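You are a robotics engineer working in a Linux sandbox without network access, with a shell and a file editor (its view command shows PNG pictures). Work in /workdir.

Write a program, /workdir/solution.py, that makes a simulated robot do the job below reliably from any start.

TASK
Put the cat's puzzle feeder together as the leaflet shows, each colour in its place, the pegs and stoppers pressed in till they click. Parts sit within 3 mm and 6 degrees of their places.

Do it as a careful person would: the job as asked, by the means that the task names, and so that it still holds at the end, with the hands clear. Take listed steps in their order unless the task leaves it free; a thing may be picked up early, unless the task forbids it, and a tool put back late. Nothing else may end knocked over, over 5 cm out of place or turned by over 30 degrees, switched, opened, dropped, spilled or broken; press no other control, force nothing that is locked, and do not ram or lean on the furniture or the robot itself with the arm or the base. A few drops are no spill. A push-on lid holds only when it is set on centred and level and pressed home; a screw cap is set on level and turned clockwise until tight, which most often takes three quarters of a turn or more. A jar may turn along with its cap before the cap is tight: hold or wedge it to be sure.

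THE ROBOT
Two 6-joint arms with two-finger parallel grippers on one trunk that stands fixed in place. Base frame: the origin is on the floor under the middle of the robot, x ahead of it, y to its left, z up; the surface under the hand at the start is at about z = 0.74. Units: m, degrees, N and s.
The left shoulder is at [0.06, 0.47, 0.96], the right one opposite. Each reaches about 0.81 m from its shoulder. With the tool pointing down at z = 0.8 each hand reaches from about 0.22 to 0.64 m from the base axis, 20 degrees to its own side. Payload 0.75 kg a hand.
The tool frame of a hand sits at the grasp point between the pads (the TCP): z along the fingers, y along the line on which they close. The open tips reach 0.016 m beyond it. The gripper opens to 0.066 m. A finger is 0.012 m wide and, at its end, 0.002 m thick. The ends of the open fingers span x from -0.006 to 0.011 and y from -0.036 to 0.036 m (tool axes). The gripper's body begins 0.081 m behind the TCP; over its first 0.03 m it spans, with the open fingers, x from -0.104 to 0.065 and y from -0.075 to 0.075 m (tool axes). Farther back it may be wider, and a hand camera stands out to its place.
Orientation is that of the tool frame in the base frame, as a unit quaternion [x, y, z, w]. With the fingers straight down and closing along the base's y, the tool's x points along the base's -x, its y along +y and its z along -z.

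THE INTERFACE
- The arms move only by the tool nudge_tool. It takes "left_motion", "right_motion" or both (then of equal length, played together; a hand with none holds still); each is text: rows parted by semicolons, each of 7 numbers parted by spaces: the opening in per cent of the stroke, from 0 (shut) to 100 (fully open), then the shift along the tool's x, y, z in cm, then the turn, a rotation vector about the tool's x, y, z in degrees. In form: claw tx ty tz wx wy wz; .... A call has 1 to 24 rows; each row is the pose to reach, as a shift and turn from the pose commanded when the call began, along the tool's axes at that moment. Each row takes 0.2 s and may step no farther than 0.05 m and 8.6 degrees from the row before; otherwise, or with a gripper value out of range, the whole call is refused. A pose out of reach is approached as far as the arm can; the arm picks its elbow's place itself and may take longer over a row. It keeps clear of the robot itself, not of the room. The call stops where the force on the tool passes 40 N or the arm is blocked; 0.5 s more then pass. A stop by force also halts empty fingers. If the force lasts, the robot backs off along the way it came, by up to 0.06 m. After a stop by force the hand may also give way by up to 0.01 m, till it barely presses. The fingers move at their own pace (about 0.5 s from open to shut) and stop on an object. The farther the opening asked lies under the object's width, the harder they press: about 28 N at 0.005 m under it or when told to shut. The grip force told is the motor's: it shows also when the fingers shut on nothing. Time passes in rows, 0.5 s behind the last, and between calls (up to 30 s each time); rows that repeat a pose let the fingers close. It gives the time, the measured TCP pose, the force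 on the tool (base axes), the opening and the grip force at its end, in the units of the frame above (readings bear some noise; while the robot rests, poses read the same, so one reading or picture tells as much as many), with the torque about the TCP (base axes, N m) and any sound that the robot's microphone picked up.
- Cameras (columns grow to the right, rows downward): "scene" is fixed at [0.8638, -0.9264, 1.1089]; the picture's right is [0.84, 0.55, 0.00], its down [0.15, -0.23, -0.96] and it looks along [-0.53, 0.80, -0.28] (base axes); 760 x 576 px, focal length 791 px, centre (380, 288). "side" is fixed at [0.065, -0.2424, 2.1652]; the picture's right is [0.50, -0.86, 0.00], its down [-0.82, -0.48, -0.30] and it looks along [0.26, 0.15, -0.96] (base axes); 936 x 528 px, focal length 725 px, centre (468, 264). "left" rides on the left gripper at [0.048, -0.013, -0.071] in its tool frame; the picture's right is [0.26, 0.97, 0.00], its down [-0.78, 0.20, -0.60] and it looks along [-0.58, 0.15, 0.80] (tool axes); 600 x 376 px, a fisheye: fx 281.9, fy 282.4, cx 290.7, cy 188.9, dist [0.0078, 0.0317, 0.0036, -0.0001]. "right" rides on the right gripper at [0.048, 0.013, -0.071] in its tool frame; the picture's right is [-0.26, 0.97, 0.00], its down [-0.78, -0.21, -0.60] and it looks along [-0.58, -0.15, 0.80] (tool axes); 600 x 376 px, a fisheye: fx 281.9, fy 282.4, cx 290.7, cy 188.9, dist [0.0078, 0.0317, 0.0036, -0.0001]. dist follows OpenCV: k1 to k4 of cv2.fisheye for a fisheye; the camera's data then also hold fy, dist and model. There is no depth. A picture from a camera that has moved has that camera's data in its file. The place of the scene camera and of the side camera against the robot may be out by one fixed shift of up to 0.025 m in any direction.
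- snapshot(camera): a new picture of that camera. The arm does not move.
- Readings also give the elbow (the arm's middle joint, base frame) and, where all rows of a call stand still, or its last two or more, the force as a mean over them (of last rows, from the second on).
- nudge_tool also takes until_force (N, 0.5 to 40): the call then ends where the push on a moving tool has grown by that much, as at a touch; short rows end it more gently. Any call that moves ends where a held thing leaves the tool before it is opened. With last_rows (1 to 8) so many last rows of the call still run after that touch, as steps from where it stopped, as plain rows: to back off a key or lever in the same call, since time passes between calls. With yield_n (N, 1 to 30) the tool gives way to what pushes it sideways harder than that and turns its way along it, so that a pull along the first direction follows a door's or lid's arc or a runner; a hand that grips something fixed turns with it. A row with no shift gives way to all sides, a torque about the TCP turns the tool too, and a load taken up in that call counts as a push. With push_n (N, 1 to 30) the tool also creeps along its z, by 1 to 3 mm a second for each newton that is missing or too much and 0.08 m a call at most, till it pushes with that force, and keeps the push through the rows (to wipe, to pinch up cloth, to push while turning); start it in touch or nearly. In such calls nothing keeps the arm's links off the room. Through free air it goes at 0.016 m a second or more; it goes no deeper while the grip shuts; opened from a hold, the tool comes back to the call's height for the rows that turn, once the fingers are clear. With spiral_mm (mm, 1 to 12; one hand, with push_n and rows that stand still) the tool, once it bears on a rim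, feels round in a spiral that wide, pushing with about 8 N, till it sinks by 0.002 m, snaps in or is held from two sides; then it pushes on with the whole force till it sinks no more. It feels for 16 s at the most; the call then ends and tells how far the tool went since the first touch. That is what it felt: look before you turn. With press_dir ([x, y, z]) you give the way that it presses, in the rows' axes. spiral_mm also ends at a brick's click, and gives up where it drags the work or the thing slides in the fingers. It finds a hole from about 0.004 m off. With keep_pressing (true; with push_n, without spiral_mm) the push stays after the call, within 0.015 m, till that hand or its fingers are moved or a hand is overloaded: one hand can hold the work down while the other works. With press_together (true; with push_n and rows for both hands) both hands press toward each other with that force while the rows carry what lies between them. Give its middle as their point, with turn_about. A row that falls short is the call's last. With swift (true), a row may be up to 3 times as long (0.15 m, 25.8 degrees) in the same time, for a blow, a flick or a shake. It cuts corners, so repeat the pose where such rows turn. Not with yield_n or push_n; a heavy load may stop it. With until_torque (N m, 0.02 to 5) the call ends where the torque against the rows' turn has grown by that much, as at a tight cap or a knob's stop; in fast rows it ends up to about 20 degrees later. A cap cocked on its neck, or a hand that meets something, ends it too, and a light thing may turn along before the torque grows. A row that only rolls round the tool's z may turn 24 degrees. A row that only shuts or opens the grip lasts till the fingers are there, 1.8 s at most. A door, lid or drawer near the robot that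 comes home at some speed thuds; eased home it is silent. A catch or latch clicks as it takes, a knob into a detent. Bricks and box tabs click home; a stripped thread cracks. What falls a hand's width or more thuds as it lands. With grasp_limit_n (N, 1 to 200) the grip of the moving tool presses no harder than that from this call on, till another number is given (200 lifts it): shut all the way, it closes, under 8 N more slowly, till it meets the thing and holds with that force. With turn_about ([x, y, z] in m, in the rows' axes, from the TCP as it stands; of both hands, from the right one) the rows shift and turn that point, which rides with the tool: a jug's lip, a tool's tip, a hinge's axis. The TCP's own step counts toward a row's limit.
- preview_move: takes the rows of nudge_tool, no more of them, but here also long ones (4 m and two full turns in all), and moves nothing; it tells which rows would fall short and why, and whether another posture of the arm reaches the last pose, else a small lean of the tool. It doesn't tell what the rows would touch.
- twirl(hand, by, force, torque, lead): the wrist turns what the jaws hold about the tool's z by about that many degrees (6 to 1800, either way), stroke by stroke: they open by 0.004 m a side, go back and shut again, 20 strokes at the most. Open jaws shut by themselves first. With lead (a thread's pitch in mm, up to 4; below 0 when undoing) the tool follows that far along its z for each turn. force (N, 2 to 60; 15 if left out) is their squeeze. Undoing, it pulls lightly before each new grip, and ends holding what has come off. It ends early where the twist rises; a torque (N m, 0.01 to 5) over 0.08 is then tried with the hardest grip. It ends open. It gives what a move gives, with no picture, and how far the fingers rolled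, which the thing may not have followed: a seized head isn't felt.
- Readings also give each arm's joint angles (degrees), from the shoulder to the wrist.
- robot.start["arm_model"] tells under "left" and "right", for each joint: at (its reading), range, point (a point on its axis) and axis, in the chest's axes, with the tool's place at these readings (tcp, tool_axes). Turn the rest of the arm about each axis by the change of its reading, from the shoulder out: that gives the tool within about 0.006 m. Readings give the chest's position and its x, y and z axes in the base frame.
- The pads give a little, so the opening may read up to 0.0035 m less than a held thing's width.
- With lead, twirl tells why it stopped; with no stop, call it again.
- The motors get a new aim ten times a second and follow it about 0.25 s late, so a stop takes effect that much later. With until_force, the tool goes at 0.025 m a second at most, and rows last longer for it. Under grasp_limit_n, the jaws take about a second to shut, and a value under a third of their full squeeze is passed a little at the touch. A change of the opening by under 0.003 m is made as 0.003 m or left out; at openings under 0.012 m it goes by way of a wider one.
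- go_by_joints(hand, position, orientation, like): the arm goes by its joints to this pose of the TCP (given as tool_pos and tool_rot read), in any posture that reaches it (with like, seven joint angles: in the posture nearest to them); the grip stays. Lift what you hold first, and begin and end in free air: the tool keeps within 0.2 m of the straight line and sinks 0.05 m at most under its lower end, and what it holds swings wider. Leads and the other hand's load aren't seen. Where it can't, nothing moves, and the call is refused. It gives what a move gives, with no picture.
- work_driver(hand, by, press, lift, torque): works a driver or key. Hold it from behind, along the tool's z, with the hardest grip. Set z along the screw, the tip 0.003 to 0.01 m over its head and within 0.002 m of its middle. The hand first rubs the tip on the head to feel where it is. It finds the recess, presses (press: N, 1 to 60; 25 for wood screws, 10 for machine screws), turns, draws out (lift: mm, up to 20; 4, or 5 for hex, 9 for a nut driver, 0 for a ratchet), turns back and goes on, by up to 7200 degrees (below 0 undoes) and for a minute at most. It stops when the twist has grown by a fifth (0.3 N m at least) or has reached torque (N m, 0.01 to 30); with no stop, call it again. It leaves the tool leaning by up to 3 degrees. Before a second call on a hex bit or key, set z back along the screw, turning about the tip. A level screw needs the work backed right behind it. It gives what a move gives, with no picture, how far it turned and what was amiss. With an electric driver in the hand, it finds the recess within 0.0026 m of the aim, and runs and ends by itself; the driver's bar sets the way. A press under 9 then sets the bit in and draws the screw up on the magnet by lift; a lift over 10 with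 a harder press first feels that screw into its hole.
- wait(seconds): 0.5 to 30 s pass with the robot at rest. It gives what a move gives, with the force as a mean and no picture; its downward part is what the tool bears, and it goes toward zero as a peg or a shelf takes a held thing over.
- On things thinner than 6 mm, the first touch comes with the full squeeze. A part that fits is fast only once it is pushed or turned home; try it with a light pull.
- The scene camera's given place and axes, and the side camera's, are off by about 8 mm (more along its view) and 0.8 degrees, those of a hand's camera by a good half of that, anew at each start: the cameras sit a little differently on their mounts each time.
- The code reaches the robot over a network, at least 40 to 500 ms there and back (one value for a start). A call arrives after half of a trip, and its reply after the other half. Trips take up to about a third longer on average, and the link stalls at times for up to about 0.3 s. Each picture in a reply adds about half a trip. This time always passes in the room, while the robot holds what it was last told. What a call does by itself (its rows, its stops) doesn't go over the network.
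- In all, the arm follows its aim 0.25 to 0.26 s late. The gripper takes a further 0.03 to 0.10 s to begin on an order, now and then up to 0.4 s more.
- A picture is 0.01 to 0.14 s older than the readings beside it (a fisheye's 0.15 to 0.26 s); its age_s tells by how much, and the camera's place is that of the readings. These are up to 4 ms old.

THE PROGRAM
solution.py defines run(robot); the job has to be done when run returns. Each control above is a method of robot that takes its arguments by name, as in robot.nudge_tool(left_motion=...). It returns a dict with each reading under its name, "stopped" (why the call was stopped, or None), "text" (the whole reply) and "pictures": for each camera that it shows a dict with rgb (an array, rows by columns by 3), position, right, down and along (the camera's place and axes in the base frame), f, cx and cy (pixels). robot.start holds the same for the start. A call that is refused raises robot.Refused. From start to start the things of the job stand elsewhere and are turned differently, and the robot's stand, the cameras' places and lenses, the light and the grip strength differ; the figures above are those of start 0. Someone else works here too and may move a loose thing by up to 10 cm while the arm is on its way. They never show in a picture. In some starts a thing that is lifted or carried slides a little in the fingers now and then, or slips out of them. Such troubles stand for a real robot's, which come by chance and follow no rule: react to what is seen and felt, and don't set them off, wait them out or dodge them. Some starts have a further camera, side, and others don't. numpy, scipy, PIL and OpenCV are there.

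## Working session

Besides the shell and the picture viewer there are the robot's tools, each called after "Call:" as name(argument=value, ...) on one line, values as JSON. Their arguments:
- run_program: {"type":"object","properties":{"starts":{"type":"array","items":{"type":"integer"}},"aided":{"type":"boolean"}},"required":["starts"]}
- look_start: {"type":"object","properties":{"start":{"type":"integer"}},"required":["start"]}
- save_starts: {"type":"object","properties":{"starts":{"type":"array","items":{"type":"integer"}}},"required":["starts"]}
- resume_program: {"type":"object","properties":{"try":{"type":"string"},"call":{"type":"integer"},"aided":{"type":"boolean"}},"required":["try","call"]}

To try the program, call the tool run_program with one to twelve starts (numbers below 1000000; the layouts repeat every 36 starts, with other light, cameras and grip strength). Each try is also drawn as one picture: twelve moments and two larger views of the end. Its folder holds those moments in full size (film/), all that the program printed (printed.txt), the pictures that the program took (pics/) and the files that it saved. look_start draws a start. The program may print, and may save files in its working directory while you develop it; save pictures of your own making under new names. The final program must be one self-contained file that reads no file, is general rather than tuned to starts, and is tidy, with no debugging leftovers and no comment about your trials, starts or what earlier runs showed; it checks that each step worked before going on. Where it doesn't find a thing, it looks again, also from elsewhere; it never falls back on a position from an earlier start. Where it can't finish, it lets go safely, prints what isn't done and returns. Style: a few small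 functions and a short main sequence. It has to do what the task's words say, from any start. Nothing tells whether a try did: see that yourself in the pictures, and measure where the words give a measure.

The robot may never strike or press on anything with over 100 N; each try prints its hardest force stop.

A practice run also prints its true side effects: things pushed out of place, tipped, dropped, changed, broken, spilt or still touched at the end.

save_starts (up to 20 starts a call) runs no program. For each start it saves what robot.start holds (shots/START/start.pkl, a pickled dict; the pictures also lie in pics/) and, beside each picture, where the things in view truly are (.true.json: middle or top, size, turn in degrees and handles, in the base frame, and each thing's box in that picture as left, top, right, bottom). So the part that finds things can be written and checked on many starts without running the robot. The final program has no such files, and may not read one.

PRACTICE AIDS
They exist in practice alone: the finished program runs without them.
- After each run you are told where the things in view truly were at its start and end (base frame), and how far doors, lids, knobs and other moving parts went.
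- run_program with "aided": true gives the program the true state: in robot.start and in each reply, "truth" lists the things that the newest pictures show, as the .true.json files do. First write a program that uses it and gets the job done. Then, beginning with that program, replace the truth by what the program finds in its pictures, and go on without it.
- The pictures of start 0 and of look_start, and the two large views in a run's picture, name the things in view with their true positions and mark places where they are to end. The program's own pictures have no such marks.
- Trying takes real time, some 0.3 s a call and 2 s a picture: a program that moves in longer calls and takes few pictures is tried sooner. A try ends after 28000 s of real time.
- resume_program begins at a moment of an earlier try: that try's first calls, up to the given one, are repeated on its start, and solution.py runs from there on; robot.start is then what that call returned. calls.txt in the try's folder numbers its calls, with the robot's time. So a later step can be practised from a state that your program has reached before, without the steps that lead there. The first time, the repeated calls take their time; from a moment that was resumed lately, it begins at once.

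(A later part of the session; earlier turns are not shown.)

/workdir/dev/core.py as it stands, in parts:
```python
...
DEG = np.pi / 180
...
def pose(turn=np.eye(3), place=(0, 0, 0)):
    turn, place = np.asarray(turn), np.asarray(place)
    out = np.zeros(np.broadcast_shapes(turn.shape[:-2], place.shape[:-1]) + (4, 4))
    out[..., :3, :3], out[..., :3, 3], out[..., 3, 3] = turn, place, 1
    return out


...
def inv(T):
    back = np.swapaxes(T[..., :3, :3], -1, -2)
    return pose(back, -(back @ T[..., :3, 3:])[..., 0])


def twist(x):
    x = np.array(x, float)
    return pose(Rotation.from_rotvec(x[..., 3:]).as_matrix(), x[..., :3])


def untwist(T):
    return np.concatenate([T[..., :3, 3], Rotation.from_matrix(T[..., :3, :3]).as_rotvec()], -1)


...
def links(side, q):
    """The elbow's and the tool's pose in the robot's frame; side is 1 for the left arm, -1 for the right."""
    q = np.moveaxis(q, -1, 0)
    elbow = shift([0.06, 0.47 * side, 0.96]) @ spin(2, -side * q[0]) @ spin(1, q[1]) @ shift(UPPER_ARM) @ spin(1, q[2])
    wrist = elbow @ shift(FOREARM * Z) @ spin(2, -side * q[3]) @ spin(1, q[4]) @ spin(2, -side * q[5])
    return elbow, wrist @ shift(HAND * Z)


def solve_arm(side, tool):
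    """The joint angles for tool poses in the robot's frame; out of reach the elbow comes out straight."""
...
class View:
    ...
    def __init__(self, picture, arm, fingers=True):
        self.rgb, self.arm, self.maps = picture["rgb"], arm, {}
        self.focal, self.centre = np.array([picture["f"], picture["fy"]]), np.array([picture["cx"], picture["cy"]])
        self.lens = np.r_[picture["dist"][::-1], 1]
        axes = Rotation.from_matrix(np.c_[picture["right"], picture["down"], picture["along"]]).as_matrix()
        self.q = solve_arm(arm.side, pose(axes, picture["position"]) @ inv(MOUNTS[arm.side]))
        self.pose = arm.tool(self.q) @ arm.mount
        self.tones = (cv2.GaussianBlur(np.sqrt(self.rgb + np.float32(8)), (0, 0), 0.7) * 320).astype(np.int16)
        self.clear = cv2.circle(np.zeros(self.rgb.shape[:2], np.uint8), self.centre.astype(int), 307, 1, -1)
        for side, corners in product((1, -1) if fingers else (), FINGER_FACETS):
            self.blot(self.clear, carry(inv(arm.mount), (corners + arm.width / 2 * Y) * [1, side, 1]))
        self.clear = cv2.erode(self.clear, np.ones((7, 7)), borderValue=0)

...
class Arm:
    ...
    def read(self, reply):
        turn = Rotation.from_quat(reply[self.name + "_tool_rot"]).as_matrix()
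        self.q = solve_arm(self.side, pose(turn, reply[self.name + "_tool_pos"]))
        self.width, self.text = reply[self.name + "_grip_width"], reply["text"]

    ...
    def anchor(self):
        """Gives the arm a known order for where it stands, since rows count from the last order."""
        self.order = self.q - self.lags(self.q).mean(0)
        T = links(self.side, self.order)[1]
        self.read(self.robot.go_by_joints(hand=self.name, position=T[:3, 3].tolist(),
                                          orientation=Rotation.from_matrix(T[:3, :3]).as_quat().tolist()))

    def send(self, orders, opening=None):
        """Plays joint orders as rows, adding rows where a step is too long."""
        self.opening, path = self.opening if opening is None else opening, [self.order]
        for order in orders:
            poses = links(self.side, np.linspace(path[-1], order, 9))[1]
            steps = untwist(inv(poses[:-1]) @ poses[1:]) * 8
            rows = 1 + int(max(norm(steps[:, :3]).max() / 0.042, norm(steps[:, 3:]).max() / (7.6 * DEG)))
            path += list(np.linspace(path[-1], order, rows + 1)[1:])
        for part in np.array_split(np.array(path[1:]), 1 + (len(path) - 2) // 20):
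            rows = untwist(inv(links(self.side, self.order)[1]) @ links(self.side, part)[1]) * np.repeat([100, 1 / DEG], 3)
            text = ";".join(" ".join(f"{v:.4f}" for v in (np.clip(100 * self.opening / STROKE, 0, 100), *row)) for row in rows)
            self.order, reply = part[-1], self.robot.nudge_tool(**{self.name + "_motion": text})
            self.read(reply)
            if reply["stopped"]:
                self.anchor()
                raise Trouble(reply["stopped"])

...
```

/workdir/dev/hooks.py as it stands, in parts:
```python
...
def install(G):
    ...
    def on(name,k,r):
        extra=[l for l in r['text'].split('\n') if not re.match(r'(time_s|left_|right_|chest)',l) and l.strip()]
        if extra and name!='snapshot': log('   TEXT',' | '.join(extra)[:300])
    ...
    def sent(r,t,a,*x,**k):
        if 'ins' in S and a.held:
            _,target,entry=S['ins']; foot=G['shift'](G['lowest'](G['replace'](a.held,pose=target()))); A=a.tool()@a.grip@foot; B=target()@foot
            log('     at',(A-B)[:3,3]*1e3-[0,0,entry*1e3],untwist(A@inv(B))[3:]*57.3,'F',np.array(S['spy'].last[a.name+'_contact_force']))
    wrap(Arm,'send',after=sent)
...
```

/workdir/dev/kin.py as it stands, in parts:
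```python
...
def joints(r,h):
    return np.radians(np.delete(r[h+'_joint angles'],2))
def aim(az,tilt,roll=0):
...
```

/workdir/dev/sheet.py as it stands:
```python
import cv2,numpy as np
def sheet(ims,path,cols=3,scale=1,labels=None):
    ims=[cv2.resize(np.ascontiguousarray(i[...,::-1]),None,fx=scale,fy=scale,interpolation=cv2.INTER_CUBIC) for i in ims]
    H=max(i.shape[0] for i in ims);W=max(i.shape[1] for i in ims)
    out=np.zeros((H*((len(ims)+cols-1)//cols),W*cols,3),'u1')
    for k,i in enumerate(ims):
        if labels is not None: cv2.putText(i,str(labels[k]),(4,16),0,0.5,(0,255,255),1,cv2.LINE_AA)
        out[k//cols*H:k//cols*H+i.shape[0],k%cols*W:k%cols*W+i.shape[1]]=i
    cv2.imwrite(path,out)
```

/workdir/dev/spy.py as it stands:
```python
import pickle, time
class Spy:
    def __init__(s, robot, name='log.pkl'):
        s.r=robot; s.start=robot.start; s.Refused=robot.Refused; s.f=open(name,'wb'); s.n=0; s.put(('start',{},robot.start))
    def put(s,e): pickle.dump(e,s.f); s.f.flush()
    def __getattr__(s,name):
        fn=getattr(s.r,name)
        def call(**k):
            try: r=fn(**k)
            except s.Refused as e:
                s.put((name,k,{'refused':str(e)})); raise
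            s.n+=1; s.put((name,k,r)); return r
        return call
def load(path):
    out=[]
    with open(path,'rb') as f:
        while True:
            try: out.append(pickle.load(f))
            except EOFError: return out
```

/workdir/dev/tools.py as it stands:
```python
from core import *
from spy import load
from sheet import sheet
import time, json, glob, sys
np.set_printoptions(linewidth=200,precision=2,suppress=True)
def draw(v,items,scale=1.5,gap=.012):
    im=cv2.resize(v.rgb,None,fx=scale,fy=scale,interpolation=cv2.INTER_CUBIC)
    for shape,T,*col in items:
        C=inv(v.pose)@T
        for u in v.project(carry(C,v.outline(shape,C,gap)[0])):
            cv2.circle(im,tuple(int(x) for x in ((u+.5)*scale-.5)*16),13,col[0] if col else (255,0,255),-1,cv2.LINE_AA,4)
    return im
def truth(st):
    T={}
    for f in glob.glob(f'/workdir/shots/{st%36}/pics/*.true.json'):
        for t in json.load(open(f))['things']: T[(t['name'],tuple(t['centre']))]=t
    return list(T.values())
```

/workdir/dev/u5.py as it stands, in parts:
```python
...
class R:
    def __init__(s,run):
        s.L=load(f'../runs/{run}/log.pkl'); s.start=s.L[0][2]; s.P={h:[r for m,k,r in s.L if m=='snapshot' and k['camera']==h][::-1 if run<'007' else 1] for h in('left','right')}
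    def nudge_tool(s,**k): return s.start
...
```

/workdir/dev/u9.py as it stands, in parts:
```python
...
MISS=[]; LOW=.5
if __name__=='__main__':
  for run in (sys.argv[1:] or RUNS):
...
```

```bash
cd /workdir; sed -i "s/r'(time_s|left_|right_|chest)'/r'(time_s|left_|right_|chest|left joints allow|right joints allow)'/" dev/hooks.py; for r in 72 75; do grep -v 'joints allow.*\]$' runs/009_start$r/trace.txt > /tmp/t$r; done; grep -E '=====|TROUBLE|TEXT|put |insert|closed|plan' /tmp/t72 | sed -E 's/ +/ /g; s/(left|right) joints allow[^]]*\]//; s/ miss .*//; s/up \[[^]]*\]//' | cut -c1-110 | awk '{printf "%s%s", (/=====/?"\n":"; "), $0}' | cut -c1-900
```

```text
 8 ===== post [-135. 60. 8.];  54 plan [-304.6 24.8 43. ]  left w22 o38 lean -10 [0.2 0. 0.2 0.2];  60 closed w21.1;  65 insert entry 14 lean -11;  95 put True [0. 0.8 1. ]
 95 ===== post [-15. 60. 8.];  120 plan [-364.6 25. 42.2]  left w22 o38 lean 40 [2.1 0. 0.3 2.1];  127 closed w20.8;  131 insert entry 14 lean 38;  171 put True [0. 1.5 2.1]
 171 ===== drum [-75. 60. 71.5];  171 plan [-301.3 132.2 19.5]  left w38 o54 lean 21 [1.2 0.7 0.3 1.2];  177 closed w36.3;  181 insert entry 24 lean 25;  201 put True [0. 1.8 0.8]
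 201 ===== stopper [-135. 60. 93.];  201 plan [-158.6 -149.5 7. ]  left w21 o37 lean 28 [1.9 0.3 0.5 1.9];  209 closed w20.8;  213 insert entry 14 lean -60;  231 TEXT  | stopped in row 4 (left hand): the held thing left the tool; the commanded pose is now the measure;  232 TROUBLE stopped in row 4 (left hand): the held thing left the tool; the commanded pose is now the measure;  234 plan [-179.1 36.8 13.5]  left w21 o37 lean -15 [0.9 0.3 0.5 0.9];  236 TROUBLE the stopper isn't where it was;  240 plan [-364. -55.2 8.4]  left w21 o37 lean -14 [3.1 0.3 0.5 3.1];  247 closed w20.8;  252 insert entry 14 lean 79;  269 TEXT  | stops so far: 1, the hardest at 46 N | stopped in row 5 (left hand): the force on the tool passed;  270 TEXT stops so far: 1, the hardest at 46 N;  270 TROUBLE stopped in row 5 (left hand): the force on the tool passed its limit at 46 N (the readings are fr;  271 TEXT  |
 322 ===== stopper [-15. 60. 93.];  322 plan [-128.8 74.7 87.8]  left w21 o29 lean -32 [5.5 3.9 0.7 5.5];  323 TEXT  | stops so far: 2, the hardest at 46 N;  324 TEXT  | stops so far: 2, the hardest at 46 N;  325 TROUBLE the stopper isn't where it was;  326 TEXT  | stops so far: 2, the hardest at 46 N;  328 TEXT  | stops so far: 2, the hardest at 46 N;  329 plan [-118.8 60.5 77.2]  left w21 o37 lean 53 [4.8 2.5 0.7 4.8];  330 TEXT  | stops so far: 2, the hardest at 46 N;  331 TROUBLE the stopper isn't where it was;  332 TEXT  | stops so far: 2, the hardest at 46 N;  333 TEXT  | stops so far: 2, the hardest at 46 N;  335 TEXT  | stops so far: 2, the hardest at 46 N;  336 plan [-23.4 -33.3 28. ]  left w21 o37 lean -39 [2.7 0.6 0.7 2.7];  337 TEXT  | stops so far: 2, the hardest at 46 N;  338 TEXT  | stops so far: 2, the hardest at 46 N;  340 TEXT  | stops so far: 2, the hardest at 46 N;  3
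 385 ===== tall peg [45. 70. 22.];  386 TEXT  | stops so far: 3, the hardest at 46 N;  388 TEXT  | stops so far: 3, the hardest at 46 N;  390 TEXT  | stops so far: 3, the hardest at 46 N;  391 TEXT  | stops so far: 3, the hardest at 46 N;  393 TEXT  | stops so far: 3, the hardest at 46 N;  395 TEXT  | stops so far: 3, the hardest at 46 N;  397 TEXT  | stops so far: 3, the hardest at 46 N;  399 TEXT  | stops so far: 3, the hardest at 46 N;  401 TEXT  | stops so far: 3, the hardest at 46 N;  403 TEXT  | stops so far: 3, the hardest at 46 N;  404 TEXT  | stops so far: 3, the hardest at 46 N;  406 TEXT  | stops so far: 3, the hardest at 46 N;  408 TEXT  | stops so far: 3, the hardest at 46 N;  410 TEXT  | stops so far: 3, the hardest at 46 N;  412 TEXT  | stops so far: 3, the hardest at 46 N;  414 TEXT  | stops so far: 3, the hardest at 46 N;  416 TEXT  | stops so far: 3, the hardest at 46 N
 669 ===== tall peg [133. 70. 22.];  670 TEXT  | stops so far: 4, the hardest at 47 N;  672 TEXT  | stops so far: 4, the hardest at 47 N;  674 TEXT  | stops so far: 4, the hardest at 47 N;  675 TEXT  | stops so far: 4, the hardest at 47 N;  677 TEXT  | stops so far: 4, the hardest at 47 N;  679 TEXT  | stops so far: 4, the hardest at 47 N;  681 TEXT  | stops so far: 4, the hardest at 47 N;  683 TEXT  | stops so far: 4, the hardest at 47 N;  685 TEXT  | stops so far: 4, the hardest at 47 N;  687 TEXT  | stops so far: 4, the hardest at 47 N;  688 TEXT  | stops so far: 4, the hardest at 47 N;  690 TEXT  | stops so far: 4, the hardest at 47 N;  692 TEXT  | stops so far: 4, the hardest at 47 N;  694 TEXT  | stops so far: 4, the hardest at 47 N;  696 TEXT  | stops so far: 4, the hardest at 47 N;  698 TEXT  | stops so far: 4, the hardest at 47 N;  700 TEXT  | stops so far: 4, the hardest at 47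 
1003 ===== tall peg [89. 24. 22.]; 1004 TEXT  | stops so far: 5, the hardest at 47 N; 1006 TEXT  | stops so far: 5, the hardest at 47 N; 1007 plan [127.8 71.1 66. ]  right w18 o34 lean 12 [0.1 0.1 0.1 0.1]; 1008 TEXT  | stops so far: 5, the hardest at 47 N; 1009 TROUBLE the tall peg lies otherwise; 1009 plan [130.3 85.6 30.5]  right w18 o34 lean 25 [1. 0.2 0.1 1. ]; 1010 TEXT  | stops so far: 5, the hardest at 47 N; 1011 TROUBLE the tall peg lies otherwise; 1011 plan [132.8 87.6 39.9]  right w18 o34 lean -42 [3.6 0.3 0.1 3.6]; 1012 TEXT  | stops so far: 5, the hardest at 47 N; 1013 TEXT  | stops so far: 5, the hardest at 47 N; 1014 TROUBLE the tall peg isn't where it was; 1015 TEXT  | stops so far: 5, the hardest at 47 N; 1016 TEXT  | stops so far: 5, the hardest at 47 N; 1018 TEXT  | stops so far: 5, the hardest at 47 N; 1020 TEXT  | stops so far: 5, the hardest at 47 N; 1021 TEXT  | st
1068 ===== short peg [89. 70. 22.]; 1069 TEXT  | stops so far: 5, the hardest at 47 N; 1071 TEXT  | stops so far: 5, the hardest at 47 N; 1073 TEXT  | stops so far: 5, the hardest at 47 N; 1074 TEXT  | stops so far: 5, the hardest at 47 N; 1076 TEXT  | stops so far: 5, the hardest at 47 N; 1078 TEXT  | stops so far: 5, the hardest at 47 N; 1080 TEXT  | stops so far: 5, the hardest at 47 N; 1082 TEXT  | stops so far: 5, the hardest at 47 N; 1084 TEXT  | stops so far: 5, the hardest at 47 N; 1086 TEXT  | stops so far: 5, the hardest at 47 N; 1087 TEXT  | stops so far: 5, the hardest at 47 N; 1089 TEXT  | stops so far: 5, the hardest at 47 N; 1091 TEXT  | stops so far: 5, the hardest at 47 N; 1093 TEXT  | stops so far: 5, the hardest at 47 N; 1095 TEXT  | stops so far: 5, the hardest at 47 N; 1097 TEXT  | stops so far: 5, the hardest at 47 N; 1099 TEXT  | stops so far: 5, the hardest at 47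 
1290 ===== short peg [45. 24. 22.]; 1291 TEXT  | stops so far: 6, the hardest at 47 N; 1293 TEXT  | stops so far: 6, the hardest at 47 N; 1295 TEXT  | stops so far: 6, the hardest at 47 N; 1297 TEXT  | stops so far: 6, the hardest at 47 N; 1299 TEXT  | stops so far: 6, the hardest at 47 N; 1301 TEXT  | stops so far: 6, the hardest at 47 N; 1303 TEXT  | stops so far: 6, the hardest at 47 N; 1305 TEXT  | stops so far: 6, the hardest at 47 N; 1307 TEXT  | stops so far: 6, the hardest at 47 N; 1308 TEXT  | stops so far: 6, the hardest at 47 N; 1310 TEXT  | stops so far: 6, the hardest at 47 N; 1312 TEXT  | stops so far: 6, the hardest at 47 N; 1314 TEXT  | stops so far: 6, the hardest at 47 N; 1316 TEXT  | stops so far: 6, the hardest at 47 N; 1318 TEXT  | stops so far: 6, the hardest at 47 N; 1320 TEXT  | stops so far: 6, the hardest at 47 N; 1322 TEXT  | stops so far: 6, the hardest at 47 
1528 ===== short peg [133. 24. 22.]; 1529 TEXT  | stops so far: 8, the hardest at 47 N; 1531 TEXT  | stops so far: 8, the hardest at 47 N; 1533 TEXT  | stops so far: 8, the hardest at 47 N; 1534 TEXT  | stops so far: 8, the hardest at 47 N; 1536 TEXT  | stops so far: 8, the hardest at 47 N; 1538 TEXT  | stops so far: 8, the hardest at 47 N; 1540 TEXT  | stops so far: 8, the hardest at 47 N; 1542 TEXT  | stops so far: 8, the hardest at 47 N; 1544 TEXT  | stops so far: 8, the hardest at 47 N; 1546 TEXT  | stops so far: 8, the hardest at 47 N; 1547 TEXT  | stops so far: 8, the hardest at 47 N; 1549 TEXT  | stops so far: 8, the hardest at 47 N; 1551 TEXT  | stops so far: 8, the hardest at 47 N; 1553 TEXT  | stops so far: 8, the hardest at 47 N; 1555 TEXT  | stops so far: 8, the hardest at 47 N; 1557 TEXT  | stops so far: 8, the hardest at 47 N; 1559 TEXT  | stops so far: 8, the hardest at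 47
1649 ===== fence [ 56. -52. 10.]; 1649 plan [244.2 -84.7 19.6]  right w6 o22 lean 0 [0.4 0.2 0.1 0.4]; 1650 TEXT  | stops so far: 10, the hardest at 47 N; 1651 TEXT  | stops so far: 10, the hardest at 47 N; 1653 TEXT  | stops so far: 10, the hardest at 47 N; 1654 TEXT  | stops so far: 10, the hardest at 47 N; 1655 TEXT  | stops so far: 11, the hardest at 47 N | stopped in row 3 (right hand): the force on the tool pass; 1656 TEXT stops so far: 11, the hardest at 47 N; 1656 TROUBLE stopped in row 3 (right hand): the force on the tool passed its limit at 40 N (the readings are f; 1656 plan [336.2 -84.8 20.1]  right w6 o22 lean 0 [0.4 0.2 0.1 0.4]; 1657 TEXT  | stops so far: 11, the hardest at 47 N; 1659 TEXT  | stops so far: 11, the hardest at 47 N; 1660 TEXT  | stops so far: 11, the hardest at 47 N; 1661 TEXT  | stops so far: 11, the hardest at 47 N; 1662 TEXT  | stops so far: 11, the hard
1755 ===== fence [ 94. -52. 10.]; 1756 TEXT  | stops so far: 12, the hardest at 50 N; 1757 TEXT  | stops so far: 12, the hardest at 50 N; 1759 TEXT  | stops so far: 12, the hardest at 50 N; 1761 TEXT  | stops so far: 12, the hardest at 50 N; 1762 TEXT  | stops so far: 12, the hardest at 50 N; 1764 TEXT  | stops so far: 12, the hardest at 50 N; 1766 TEXT  | stops so far: 12, the hardest at 50 N; 1768 TEXT  | stops so far: 12, the hardest at 50 N; 1770 TEXT  | stops so far: 12, the hardest at 50 N; 1772 TEXT  | stops so far: 12, the hardest at 50 N; 1774 TEXT  | stops so far: 12, the hardest at 50 N; 1775 TEXT  | stops so far: 12, the hardest at 50 N; 1777 TEXT  | stops so far: 12, the hardest at 50 N; 1779 TEXT  | stops so far: 12, the hardest at 50 N; 1781 TEXT  | stops so far: 12, the hardest at 50 N; 1783 TEXT  | stops so far: 12, the hardest at 50 N; 1785 TEXT  | stops so far: 12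, the
1978 ===== fence [132. -52. 10.]; 1978 TROUBLE no way to move the fence; 1978 TROUBLE no way to move the fence; 1978 TROUBLE no way to move the fence; 1978 TROUBLE no way to move the fence
1978 ===== well [-64. -54. 10.]; 1978 plan [-228.8 -148.9 15.8]  left w44 o60 lean 10 [0.4 0. 0.3 0.4]; 1979 TEXT  | stops so far: 12, the hardest at 50 N; 1980 TEXT  | stops so far: 12, the hardest at 50 N; 1981 TEXT  | stops so far: 12, the hardest at 50 N; 1983 TEXT  | stops so far: 12, the hardest at 50 N; 1984 TEXT  | stops so far: 12, the hardest at 50 N; 1985 TEXT  | stops so far: 12, the hardest at 50 N; 1986 TEXT  | stops so far: 12, the hardest at 50 N; 1987 TEXT  | stops so far: 12, the hardest at 50 N; 1987 closed w42.8; 1988 TEXT  | stops so far: 12, the hardest at 50 N; 1990 TEXT  | stops so far: 12, the hardest at 50 N; 1991 TEXT  | stops so far: 12, the hardest at 50 N; 1992 insert entry 12 lean 9; 1993 TEXT  | stops so far: 12, the hardest at 50 N; 1994 TEXT  | stops so far: 12, the hardest at 50 N; 1995 TEXT  | stops so far: 12, the hardest at 50 N; 1996 TEXT  | stops s
2012 ===== well [-125. -54. 10.]; 2012 plan [-371.2 -140.8 16.1]  left w44 o60 lean -10 [0.4 0.1 0.2 0.4]; 2013 TEXT  | stops so far: 12, the hardest at 50 N; 2014 TROUBLE the well lies otherwise; 2014 plan [ 618.3 -167.6 11.5]  right w44 o60 lean -16 > left w44 o60 lean -28 [5.1 0.4 0.2 inf]; 2015 TEXT  | stops so far: 12, the hardest at 50 N; 2016 TEXT  | stops so far: 12, the hardest at 50 N; 2017 TROUBLE the well isn't where it was; 2018 TEXT  | stops so far: 12, the hardest at 50 N; 2020 TEXT  | stops so far: 12, the hardest at 50 N; 2021 plan [ 343.1 -177.3 14.1]  right w44 o60 lean -15 > left w44 o60 lean -39 [4.8 0.2 0.2 inf]; 2022 TEXT  | stops so far: 12, the hardest at 50 N; 2023 TROUBLE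 the well isn't where it was; 2024 TEXT  | stops so far: 12, the hardest at 50 N; 2026 TEXT  | stops so far: 12, the hardest at 50 N; 2028 TEXT  | stops so far: 12, the hardest at 50 N; 2029 TE
2056 ===== well [ -3. -54. 10.]; 2057 TEXT  | stops so far: 12, the hardest at 50 N; 2058 TEXT  | stops so far: 12, the hardest at 50 N; 2060 TEXT  | stops so far: 12, the hardest at 50 N; 2061 plan [-204.9 10.8 35.5]  left w44 o60 lean -32 [2.5 0. 2.2 2.5]; 2062 TEXT  | stops so far: 12, the hardest at 50 N; 2063 TROUBLE the well isn't where it was; 2064 TEXT  | stops so far: 12, the hardest at 50 N; 2066 TEXT  | stops so far: 12, the hardest at 50 N; 2067 plan [-413.6 32.8 16.9]  left w44 o60 lean -20 [2.3 0. 2.2 2.3]; 2068 TEXT  | stops so far: 12, the hardest at 50 N; 2069 TROUBLE the well lies otherwise; 2069 plan [-414.2 33.6 15.2]  left w44 o60 lean 2 > right w44 o60 lean -70 [8.7 0.3 2.2 inf]; 2070 TEXT  | stops so far: 12, the hardest at 50 N; 2071 TEXT  | stops so far: 12, the hardest at 50 N; 2073 TEXT  | stops so far: 12, the hardest at 50 N; 2074 TEXT  | stops so far: 12, th
2153 ===== red cover [-125. -54. 33.]; 2154 TEXT  | stops so far: 13, the hardest at 50 N; 2156 TEXT  | stops so far: 13, the hardest at 50 N; 2157 plan [-212.7 125.6 15. ]  left w15 o31 lean 9 [0.3 0.2 0. 0.3]; 2158 TEXT  | stops so far: 13, the hardest at 50 N; 2159 TEXT  | stops so far: 13, the hardest at 50 N; 2161 TEXT  | stops so far: 13, the hardest at 50 N; 2162 TEXT  | stops so far: 13, the hardest at 50 N; 2163 TEXT  | stops so far: 13, the hardest at 50 N; 2164 TEXT  | stops so far: 13, the hardest at 50 N; 2165 TEXT  | stops so far: 13, the hardest at 50 N; 2165 closed w14.6; 2166 TEXT  | stops so far: 13, the hardest at 50 N; 2168 TEXT  | stops so far: 13, the hardest at 50 N; 2169 insert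 entry 7 lean 9; 2170 TEXT  | stops so far: 13, the hardest at 50 N; 2171 TEXT  | stops so far: 13, the hardest at 50 N; 2172 TEXT  | stops so far: 13, the hardest at 50 N; 2173 TEXT  | stop
2281 ===== yellow cover [-64. -54. 33.]; 2281 plan [-293.4 -51.9 16.7]  left w15 o31 lean 7 [0.2 0. 0.1 0.2]; 2282 TEXT  | stops so far: 13, the hardest at 50 N; 2283 TEXT  | stops so far: 13, the hardest at 50 N; 2285 TEXT  | stops so far: 13, the hardest at 50 N; 2286 TEXT  | stops so far: 13, the hardest at 50 N; 2287 TEXT  | stops so far: 13, the hardest at 50 N; 2288 TEXT  | stops so far: 13, the hardest at 50 N; 2289 TEXT  | stops so far: 13, the hardest at 50 N; 2289 closed w14.6; 2290 TEXT  | stops so far: 13, the hardest at 50 N; 2292 TEXT  | stops so far: 13, the hardest at 50 N; 2293 TEXT  | stops so far: 13, the hardest at 50 N; 2294 insert entry 7 lean 10; 2295 TEXT  | stops so far: 13, the hardest at 50 N; 2296 TEXT  | stops so far: 13, the hardest at 50 N; 2297 TEXT  | stops so far: 13, the hardest at 50 N; 2298 TEXT  | stops so far: 13, the hardest at 50 N; 2300 TEXT  | s
2464 ===== blue cover [ -3. -54. 33.]; 2465 TEXT  | stops so far: 13, the hardest at 50 N; 2467 TEXT  | stops so far: 13, the hardest at 50 N; 2469 TEXT  | stops so far: 13, the hardest at 50 N; 2471 TEXT  | stops so far: 13, the hardest at 50 N; 2473 TEXT  | stops so far: 13, the hardest at 50 N; 2475 TEXT  | stops so far: 13, the hardest at 50 N; 2477 TEXT  | stops so far: 13, the hardest at 50 N; 2479 TEXT  | stops so far: 13, the hardest at 50 N; 2481 TEXT  | stops so far: 13, the hardest at 50 N; 2482 TEXT  | stops so far: 13, the hardest at 50 N; 2484 TEXT  | stops so far: 13, the hardest at 50 N; 2486 TEXT  | stops so far: 13, the hardest at 50 N; 2488 TEXT  | stops so far: 13, the hardest at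 50 N; 2490 TEXT  | stops so far: 13, the hardest at 50 N; 2492 TEXT  | stops so far: 13, the hardest at 50 N; 2494 TEXT  | stops so far: 13, the hardest at 50 N; 2496 TEXT  | stops so far: 13
```

```bash
cd /workdir; sed -i "s/|left joints allow|right joints allow)'/|left joints allow|right joints allow|stops so far)'/" dev/hooks.py; for r in 72 75; do sed -E 's/(left|right) joints allow[^]]*\]//; s/stops so far: [0-9]+, the hardest at [0-9]+ N//' runs/009_start$r/trace.txt | grep -vE 'TEXT[ |]*$' | sed -E 's/ +/ /g' > /tmp/t$r; done; grep -h TEXT /tmp/t72 /tmp/t75 | sed -E 's/^ ?[0-9]+ //; s/[0-9]+/N/g' | sort | uniq -c | sort -rn | cut -c1-330; echo; awk '$1>=416 && $1<=520' /tmp/t72 | cut -c1-120 | head -80
```

```text
     14 TEXT | | stopped in row N (right hand): the force on the tool passed its limit at N N (the readings are from after the stop); the commanded pose is now the measured one
     10 TEXT | the left wrist leant on something, up to N N | 
      4 TEXT | | stopped in row N (left hand): the force on the tool passed its limit at N N (the readings are from after the stop); the commanded pose is now the measured one
      3 TEXT | heard: snap | 
      2 TEXT | | stopped in row N (right hand): the held thing left the tool; the commanded pose is now the measured one
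      1 TEXT | | stopped in row N (left hand): the held thing left the tool; the commanded pose is now the measured one
      1 TEXT | stopped in row N (left hand): the held thing left the tool; the commanded pose is now the measured one
      1 TEXT | heard: thud, thud, thud | 
      1 TEXT | heard: snap
      1 TEXT | heard: pop | 
      1 TEXT left hand out of reach, approached as far as the arm can: row N (row N: the arm can't take that pose from this posture; short by N.N m and N.N degrees) | | 

 438 survey 25 fe84 fe82 fe80 re78 ye82 bl80 ta90 ta90 ta87 sh88 sh85 sh71 we85 we74 po77 we55 po83 dr68 st61 missing ['
 438 plan [407.9 31.5 10.3] up [ 1. -0. -0.] right w18 o34 lean -34 [4.3 1.7 0.1 4.3]
 441 recheck 0.88 [ 93.5 77.2 119. ] [0.9 1. ]
 446 closed w16.4 miss [ 3.2 -0.5 0.6 0. 0.4 0.7]
 447 at [423.9 5.6 -45.9] [ 71.3 67.5 -71.3] F [ 2.3 -0.7 -4.5]
 448 grip 92/100 w16.4 [ 0.9 0.2 2.2 -0.2 1.7 1. ] reg [255. 70.] [259. 74.]
 450 at [ 60.4 11.7 -43.5] [ 0. 0.2 -165. ] F [-8.6 -4.2 3.6]
 451 grip 95/101 w16.4 [-0.1 -0.2 0.7 0.1 -0.2 0.4] reg [ 61. 116.] [ 72. 122.]
 451 insert entry 13 lean 61
 452 at [0.1 0.5 6.1] [ 0.2 -0. 0. ] F [2.6 0.9 2.9]
 453 at [0.1 0.2 5.8] [ 0.1 -0. -0. ] F [2.1 1.4 2.7]
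 454 grip 94/100 w16.4 [-0.1 0.1 0.2 0.3 0.3 -0.3] reg [ 81. 170.] [ 94. 182.]
 455 at [1.5 0.7 3.5] [ 0.2 -0.2 0.1] F [-12.1 -3.6 4.2]
 456 at [0.5 1.2 4. ] [-0. 0.1 0.1] F [-12.7 -4.9 4.1]
 457 at [0.6 1.2 3.9] [-0. 0. -0.] F [12.4 4.5 -7.6]
 458 at [ 0.3 -0.3 2.6] [-0.2 0. -0.1] F [13.3 4.2 -6.7]
 459 grip 96/103 w16.4 [ 0.1 0.1 -0.8 -0.1 -0.5 -0.3] reg [ 62. 170.] [ 80. 183.]
 460 at [0.5 2.4 4.7] [0.1 0. 0. ] F [-2.9 -2.1 -5.4]
 461 at [0.9 0.6 2.8] [ 0. -0.1 0. ] F [13.1 3.7 -6.1]
 462 at [-0.9 0.5 3.5] [-0. -0. -0.2] F [-0.7 -0.3 3.2]
 463 at [-0.6 -0.1 3.5] [0.1 0.2 0.2] F [2.2 1.4 2.6]
 464 at [ 0.1 0.8 -2.6] [-0.2 0.4 -0. ] F [-14.4 -5.1 5.7]
 465 at [0.7 1.5 1.3] [ 0.1 -0.1 -0.2] F [13. 4.1 -7.4]
 466 at [ 0. -0.4 2.2] [ 0.1 -0.3 0.1] F [12.5 3.9 -8.3]
 467 at [ 0.4 -1.7 3.4] [-0. -0.1 0.2] F [13.3 6.8 -6. ]
 468 at [0.2 1.9 3.4] [ 0.2 -0.1 -0.3] F [-4.9 -1.4 3.1]
 469 grip 96/101 w16.4 [-0.1 -0.2 0.7 -0. 1.2 -0. ] reg [ 68. 166.] [ 77. 179.]
 470 at [-1. -0.3 2.7] [ 0.1 0. -0.1] F [3.3 2.2 2.5]
 471 at [ 0.4 -0.9 1.2] [-0.3 -0. -0. ] F [-11.5 -3.4 3.7]
 472 at [ 0.1 -0. 1.7] [-0. 0.1 -0.1] F [-10.4 -2.8 3.6]
 473 at [ 0.9 0.6 -2.7] [ 0.2 -0.1 0.1] F [-9.9 -3. 4.9]
 474 at [-0.1 -1.3 3.4] [-0.1 -0.2 0.1] F [10.6 4. -6.7]
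 475 at [-0.7 -0.8 3.1] [-0. -0.1 0.3] F [-9.8 -4.2 3.4]
 476 at [-0.8 1.3 3.3] [ 0.2 0. -0.3] F [2.9 0.1 2.9]
 477 at [-1. 0. 3.] [-0. 0. -0.1] F [-1.5 0.5 2.5]
 478 grip 95/102 w16.4 [ 0.1 0.1 -0.6 -0.1 -0.8 -0.3] reg [ 67. 171.] [ 78. 184.]
 479 at [-1.4 1.2 3. ] [0.2 0.2 0.1] F [-1.5 -0.8 -4.6]
 480 at [-0.7 -0.1 2. ] [-0.1 0.2 -0.1] F [12.1 5.5 -6.7]
 481 at [ 1. -0.1 0.8] [-0. -0.2 -0.1] F [ 8.2 4.4 -7.5]
 482 at [0.1 0.2 1.6] [-0.1 0. -0.1] F [ 2.6 1.7 -6.7]
 483 at [ 0.7 0.7 -2.7] [-0. 0.2 0.1] F [-7.2 -2.4 5.5]
 484 at [-0.5 0.3 2.7] [ 0.2 -0.1 0. ] F [12.2 5. -7.8]
 485 at [ 0.5 -0.5 3.2] [-0.2 0.1 -0.2] F [ 9.4 5.1 -6. ]
 486 at [ 1.6 -1.5 0.9] [-0.3 -0.1 -0. ] F [-7. -1.8 3.9]
 487 at [ 0.2 -1.1 1.8] [-0.2 -0. -0. ] F [-1.7 -1. -5.7]
 488 grip 97/102 w16.4 [-0.2 -0.1 0.8 -0.1 1.3 0.3] reg [ 74. 172.] [ 81. 188.]
 489 at [-0.9 -2.4 -0.2] [-0.8 -0.1 0.4] F [-11.7 -4.2 6.1]
 490 at [0.4 1.1 0.1] [-0.3 0. -0.2] F [ 9.2 3.3 -5.3]
 491 at [0.5 1.4 0.8] [-0.3 0. -0.2] F [ 8.9 2.5 -7.6]
 492 at [-0.4 -0.3 3. ] [0. 0.1 0.1] F [13.8 4.8 -6.9]
 493 at [-1. 0.5 -2.1] [0.5 0.3 0.1] F [-10.5 -5.4 6.1]
 494 at [ 0.1 -1.6 3.1] [0.4 0.1 0.1] F [12.9 4.1 -7.3]
 495 at [ 1.3 -3. 1.8] [-0.2 -0.3 0.1] F [-9.6 -3.2 2.8]
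 496 at [-0.8 -0.3 3.6] [-0.3 0.2 0. ] F [-1.3 -0.2 3. ]
 497 at [ 0. -2.5 3.6] [-0.1 0.2 0. ] F [12.8 4.3 -6.1]
 498 grip 92/104 w16.4 [ 0.1 0.2 -0.5 0.5 1.4 -0.1] reg [ 72. 176.] [ 80. 187.]
 499 at [2.2 0.2 2.3] [ 0.2 -0.3 -0.3] F [-10.9 -4.1 3.8]
 500 at [ 0.7 -0.8 1.7] [-0.2 0.1 0. ] F [-10.1 -4.6 3.9]
 501 at [ 0.9 -0.6 0.5] [ 0.2 -0.3 0.3] F [-11.8 -4.6 3.5]
 502 at [-1.7 2.5 5.6] [ 0.2 0.3 -0.3] F [ 5.6 1.8 -5.3]
 503 at [-3. 0.4 0.3] [ 0.2 0.9 -0. ] F [ 0.1 -1.2 8.5]
 504 grip 95/105 w16.4 [-0. 0. 0.1 0. 0.3 -0.1] reg [ 66. 181.] [ 73. 194.]
 505 at [-1.8 0.5 -0.5] [1.1 0.2 0.9] F [-9.4 -3.1 21.5]
 506 at [ 33.7 2.8 -38.5] [ 1.2 -5.9 1.6] F [ 4. -4.5 11.9]
 507 at [ 35.2 2.7 -37.6] [ 3.2 -7.9 2.9] F [12.4 1.2 18.9]
 508 at [ 36.4 3.3 -36.8] [ 4.7 -9.9 4.5] F [ 5.7 1.7 28.7]
 509 TEXT | | stopped in row 4 (right hand): the force on the tool passed its limit at 47 N (the readings are from after
 510 TROUBLE stopped in row 4 (right hand): the force on the tool passed its limit at 47 N (the readings are from after 
 517 survey 2 fe84 fe82 fe80 re78 ye82 bl80 ta90 ta87 sh88 sh85 sh71 we85 we74 po77 we55 po83 dr68 st61 ta87 missing ['s
```

```bash
cd /workdir/dev; cat > w1.py <<'E'
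from tools import *
def tp(r,h): return pose(Rotation.from_quat(r[h+'_tool_rot']).as_matrix(),r[h+'_tool_pos'])
def chain(run):
    "per call: n, side, orders (rows), q before, q after, order before, force, time"
    L=load(f'../runs/{run}/log.pkl'); cmd={}; q={}; out=[]
    for n,(m,k,r) in enumerate(L):
        for h,s in (('left',1),('right',-1)):
            if h+'_tool_pos' not in r: continue
            now=solve_arm(s,tp(r,h))
            if m=='go_by_joints' and k['hand']==h: cmd[h]=pose(Rotation.from_quat(k['orientation']).as_matrix(),k['position'])
            if m=='nudge_tool' and h+'_motion' in k:
                rows=np.array([[float(x) for x in t.split()] for t in k[h+'_motion'].split(';')])
                P=cmd[h]@twist(rows[:,1:]/np.repeat([100,1/DEG],3))
                out.append(dict(n=n,s=s,o=solve_arm(s,P),o0=solve_arm(s,cmd[h]),q0=q[h],q=now,F=r[h+'_contact_force'],t=r['time_s'],ja=np.array(r[h+'_joint angles']),stop=r['stopped'],w=r[h+'_grip_width'])); cmd[h]=P[-1]
            q[h]=now
    return L,out
if __name__=='__main__':
    L,C=chain('009_start72')
    print(L[66][2]['left_tool_pos'],L[66][2]['left_tool_rot'],L[66][2]['left_joint angles'])
    for c in C:
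        if 64<=c['n']<=90 : print(c['n'],len(c['o']),'do',(c['o'][-1]-c['o0'])/DEG,'dq',(c['q']-c['q0'])/DEG,'lag',(c['q']-c['o'][-1])/DEG)
E
python w1.py
```

```text
[0.5018, 0.0879, 0.8434] [0.721, -0.687, 0.072, 0.064] [38.1, 49.2, 0.0, 54.6, 8.7, 68.8, 128.2]
64 15 do [  2.67  11.41 -14.28   7.54   0.57  82.61] dq [  2.84  11.16 -13.58   7.53   0.01  82.84] lag [-0.31  0.66  0.9  -0.12  0.01 -0.38]
66 2 do [-0.02  1.01  2.55  0.46 -2.92 -1.27] dq [ 0.1   0.58  2.16  0.16 -2.95 -0.28] lag [-0.18  0.24  0.51 -0.42 -0.02  0.61]
67 2 do [-0.71  0.08 -0.84  0.11  0.05 -0.09] dq [-0.3   0.35 -0.35  0.38  0.32 -0.47] lag [ 0.22  0.51  1.   -0.16  0.25  0.23]
68 2 do [ 0.68 -1.67  0.02 -0.   -0.03  0.72] dq [ 0.02 -0.   -0.47  0.02  0.13  0.06] lag [-0.44  2.17  0.51 -0.13  0.41 -0.43]
69 2 do [ 0.05 -0.02  0.72 -0.02 -0.12  0.03] dq [-0.02 -0.21  0.82  0.06 -0.71 -0.14] lag [-0.51  1.99  0.61 -0.05 -0.19 -0.6 ]
71 2 do [-0.01  2.15 -1.05  0.2   0.53  0.14] dq [ 0.03  0.68 -0.47  0.25  0.51  0.14] lag [-0.47  0.52  1.19  0.01 -0.21 -0.59]
72 2 do [ 0.03 -1.63 -0.05 -0.23  0.05  0.05] dq [ 0.01  0.12 -1.02 -0.26  0.62  0.2 ] lag [-0.49  2.27  0.23 -0.02  0.37 -0.44]
73 2 do [ 0.02 -0.06  0.69  0.18 -0.25 -0.04] dq [ 0.25 -0.14  0.49  0.01 -0.62  0.34] lag [-0.26  2.19  0.02 -0.19 -0.01 -0.07]
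74 2 do [-0.78 -0.05  0.11  0.03  0.04 -0.78] dq [-0.27  0.05  0.19  0.25  0.19 -0.51] lag [0.26 2.28 0.11 0.03 0.14 0.21]
76 2 do [ 0.97  3.15 -3.61 -1.07  3.16  1.96] dq [ 0.33  1.01 -1.69 -0.83  2.1   1.35] lag [-0.39  0.14  2.03  0.27 -0.92 -0.4 ]
77 2 do [ 0.01  0.1  -0.15 -0.07  0.15 -0.77] dq [ 0.02  0.58 -1.13 -0.3   0.88 -0.21] lag [-0.38  0.63  1.05  0.03 -0.18  0.15]
78 2 do [-0.01 -1.8   0.02  0.2  -0.35  0.75] dq [ 0.02 -0.33 -0.07  0.26 -0.05  0.3 ] lag [-0.35  2.1   0.95  0.1   0.12 -0.29]
79 2 do [-0.03  1.72  0.82 -0.17 -0.03 -0.71] dq [-0.    0.08  0.64 -0.11 -0.5  -0.14] lag [-0.33  0.45  0.76  0.17 -0.35  0.27]
80 4 do [-0.03  0.45 -0.04 -0.04 -0.83 -0.14] dq [ 0.01  0.2  -0.24 -0.17 -0.55 -0.06] lag [-0.29  0.21  0.56  0.04 -0.07  0.36]
81 2 do [-0.04 -2.21 -0.88  0.15  1.3   0.82] dq [ 0.02 -0.09 -0.6   0.1   1.51 -0.01] lag [-0.23  2.33  0.84 -0.01  0.14 -0.48]
82 2 do [-0.61 -0.05  0.69 -0.02 -0.22  0.02] dq [-0.14 -0.42  0.58 -0.05 -0.63  0.15] lag [ 0.25  1.96  0.73 -0.04 -0.27 -0.36]
83 2 do [ 0.7   1.83 -0.62  0.03  0.09 -0.69] dq [ 0.18  0.42 -0.48 -0.18  0.5  -0.06] lag [-0.28  0.56  0.87 -0.25  0.13  0.27]
84 2 do [-0.68 -1.75  0.52 -0.02 -0.03 -0.01] dq [ 0.    0.28 -0.47  0.09  0.44 -0.14] lag [ 0.4   2.59 -0.12 -0.15  0.6   0.14]
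86 2 do [-0.29 -0.87  2.1   0.94 -2.25 -1.01] dq [-0.23 -0.83  1.53  0.75 -2.07 -0.62] lag [ 0.47  2.63 -0.69 -0.34  0.78  0.53]
87 2 do [-0.04 -0.11  0.15  0.08 -0.15 -0.08] dq [-0.14 -0.22  0.72  0.35 -0.77 -0.5 ] lag [ 0.37  2.53 -0.12 -0.08  0.16  0.11]
88 2 do [-0.   -0.05  0.09 -0.26  0.01  0.75] dq [-0.04 -0.21  0.26 -0.01 -0.07  0.28] lag [ 0.33  2.37  0.06  0.17  0.08 -0.36]
89 2 do [ 0.04  1.99  0.03 -0.02  0.23 -0.04] dq [ 0.04  0.32 -0.16 -0.25  0.61  0.23] lag [ 0.33  0.69 -0.12 -0.06  0.46 -0.09]
90 4 do [-0.    0.39  0.46  0.3  -1.17 -0.78] dq [-0.07  0.53  0.19  0.29 -1.36 -0.4 ] lag [ 0.26  0.84 -0.39 -0.08  0.27  0.3 ]
```

```bash
cd /workdir/dev; cat > w2.py <<'E'
from w1 import *
C=chain('009_start72')[1]+chain('009_start75')[1]
d=np.array([c['ja'][[0,1,3,4,5,6]]-c['q']/DEG for c in C]); print('ja-q',d.mean(0),d.std(0))
k=0
for c in C:
    if abs(c['o']-c['o0']).max()<1e-4 and k<14: k+=1; print(c['n'],'still dq',(c['q']-c['q0'])/DEG,'w',c['w'])
# big free moves: lag residual in Cartesian terms
R=[]
for c in C:
    if c['stop'] or len(c['o'])<3: continue
    o=np.vstack([c['o0'],c['o']]); mv=(c['q']-c['q0'])/DEG
    mono=(np.sign(np.diff(o,axis=0).round(5))*np.sign(mv)>=0).all(0)
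    z=links(c['s'],c['q'])[1][2,3]
    if mono.all() and (abs(mv)>1).all() and z>.85: R.append(np.r_[(c['q']-c['o'][-1])/DEG,np.sign(mv),c['q'],c['s']])
R=np.array(R); print(len(R)); res=[]
for j in range(6):
    q=R[:,12:18]; reach=.306*np.sin(q[:,1]+.2)+.3*np.sin(q[:,1]+q[:,2]); A=np.c_[np.ones(len(R)),R[:,6+j],reach,reach*R[:,6+j],np.sin(q[:,1]+q[:,2])]
    w=np.linalg.lstsq(A,R[:,j],rcond=None)[0]; res.append(R[:,j]-A@w); print(j,w,res[-1].std())
res=np.array(res).T; print(np.corrcoef(res.T))
tw=np.array([np.r_[(links(int(r[-1]),r[12:18]+e*DEG)[1]-links(int(r[-1]),r[12:18])[1])[:3,3]*1e3,untwist(links(int(r[-1]),r[12:18]+e*DEG)[1]@inv(links(int(r[-1]),r[12:18])[1]))[3:]/DEG] for r,e in zip(R,res)])
print('cart std',tw.std(0))
E
python w2.py
```

```text
ja-q [-0.    0.09 -0.12 -0.01  0.05 -0.04] [0.04 0.06 0.09 0.08 0.08 0.08]
60 still dq [-0.02 -0.21  0.31  0.01 -0.22  0.  ] w 0.0211
92 still dq [ 0.04 -0.13  0.24 -0.1  -0.26  0.12] w 0.0208
93 still dq [ 0.02  0.03 -0.07 -0.    0.04  0.02] w 0.0387
127 still dq [ 0.    0.15 -0.06  0.39 -0.01 -0.23] w 0.0208
168 still dq [-0.01  0.03 -0.05 -0.    0.02  0.  ] w 0.0208
169 still dq [ 0.02 -0.06  0.05 -0.19  0.09  0.05] w 0.0387
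177 still dq [ 0.04 -0.01  0.04 -0.31 -0.45  0.16] w 0.0363
198 still dq [ 0.01 -0.03  0.1  -0.1  -0.19 -0.11] w 0.0363
199 still dq [ 0.03  0.03 -0.1  -0.33  0.06  0.21] w 0.0542
209 still dq [ 0.05  0.04  0.1  -0.28 -0.05  0.02] w 0.0208
233 still dq [ 0.03 -0.03 -0.04 -0.41  0.11  0.49] w 0.0099
247 still dq [ 0.27  0.06  0.01 -1.63 -0.25  1.93] w 0.0208
271 still dq [-0.    0.01 -0.02  0.25  0.1  -0.15] w 0.031
280 still dq [-0.06 -0.09 -0.06 -0.12  0.02 -0.  ] w 0.0118
1489
0 [-0.21 -0.6   0.34  1.    0.14] 0.3511630402675815
1 [-0.22 -0.12  3.13 -1.21 -0.17] 0.4510008323544969
2 [ 0.26 -0.69 -0.13  0.43  0.63] 0.7583546309308837
3 [ 0.01  0.08  0.3  -0.49 -0.18] 0.23741743165718235
4 [-0.95  0.04 -0.22 -0.35  1.05] 0.533025025927515
5 [-0.28 -0.38  0.25  0.22  0.13] 0.38300840316493917
[[ 1.    0.11 -0.01 -0.2   0.04  0.76]
 [ 0.11  1.   -0.7  -0.2   0.26  0.17]
 [-0.01 -0.7   1.    0.33 -0.73 -0.23]
 [-0.2  -0.2   0.33  1.   -0.35 -0.33]
 [ 0.04  0.26 -0.73 -0.35  1.    0.14]
 [ 0.76  0.17 -0.23 -0.33  0.14  1.  ]]
cart std [2.55 2.03 2.83 0.24 0.35 0.23]
```

```bash
cd /workdir/dev; cat > w3.py <<'E'
from w1 import *
import pickle
def band(q,up):
    reach=0.306*np.sin(q[1]+0.2)+0.3*np.sin(q[1]+q[2])
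    return np.where(up,*np.radians([[0.28,3.8*reach,0.9,0.12,0.12,0.38],[-0.28,0.9*reach,0.15,-0.12,-0.12,-0.38]])[::-1])
out=[]
for run in ('009_start72','009_start75'):
  L,C=chain(run)
  for s in (1,-1):
    k=0
    for c in C:
        if c['s']!=s: continue
        k+=1
        if c['stop'] or len(c['o'])<3: continue
        o=np.vstack([c['o0'],c['o']]); mv=(c['q']-c['q0'])/DEG
        d=np.diff(o,axis=0); last=np.array([d[abs(d[:,j])>1e-3,j][-1] if (abs(d[:,j])>1e-3).any() else 0 for j in range(6)])
        if (abs(mv[:3])>1.5).all() and (np.sign(last)==np.sign(mv))[:3].all() and links(s,c['q'])[1][2,3]>.84:
            e=links(s,c['q']-band(c['q'],last>0))[1]-links(s,c['o'][-1])[1]
            out.append((run[-2:],s,k,c['n'],c['t'],*(e[:3,3]*1e3)))
A=np.array(out,float); pickle.dump(A,open('/tmp/A.pkl','wb'))
im=np.full((800,1400,3),255,'u1')
for r,(run,s) in enumerate(product((72,75),(1,-1))):
    B=A[(A[:,0]==run)&(A[:,1]==s)]; cv2.line(im,(0,100+200*r),(1400,100+200*r),(0,0,0))
    for b in B:
        for j,col in enumerate([(0,0,255),(0,160,0),(255,0,0)]): cv2.circle(im,(int(b[3]*1400/3700),int(100+200*r-b[5+j]*9)),2,col,-1)
cv2.imwrite('../pics/a.png',im)
for lo,hi in ((1,1),(2,2),(3,4),(5,8),(9,16),(17,32),(33,64),(65,128)):
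    D=np.vstack([(B[:,None,5:]-B[None,:,5:])[(B[:,None,2]-B[None,:,2]>=lo)&(B[:,None,2]-B[None,:,2]<=hi)] for B in (A[(A[:,0]==run)&(A[:,1]==s)] for run,s in product((72,75),(1,-1)))])
    print(lo,hi,len(D),np.median(abs(D),0)*1.48)
E
python w3.py
```

```text
1 1 1581 [2.45 2.33 2.4 ]
2 2 1499 [2.44 2.62 2.46]
3 4 2944 [2.7  2.63 2.72]
5 8 5554 [2.66 2.48 2.63]
9 16 9919 [2.63 2.58 2.74]
17 32 17357 [2.78 2.62 2.87]
33 64 32438 [2.88 2.75 2.92]
65 128 58076 [3.16 2.69 3.16]
```

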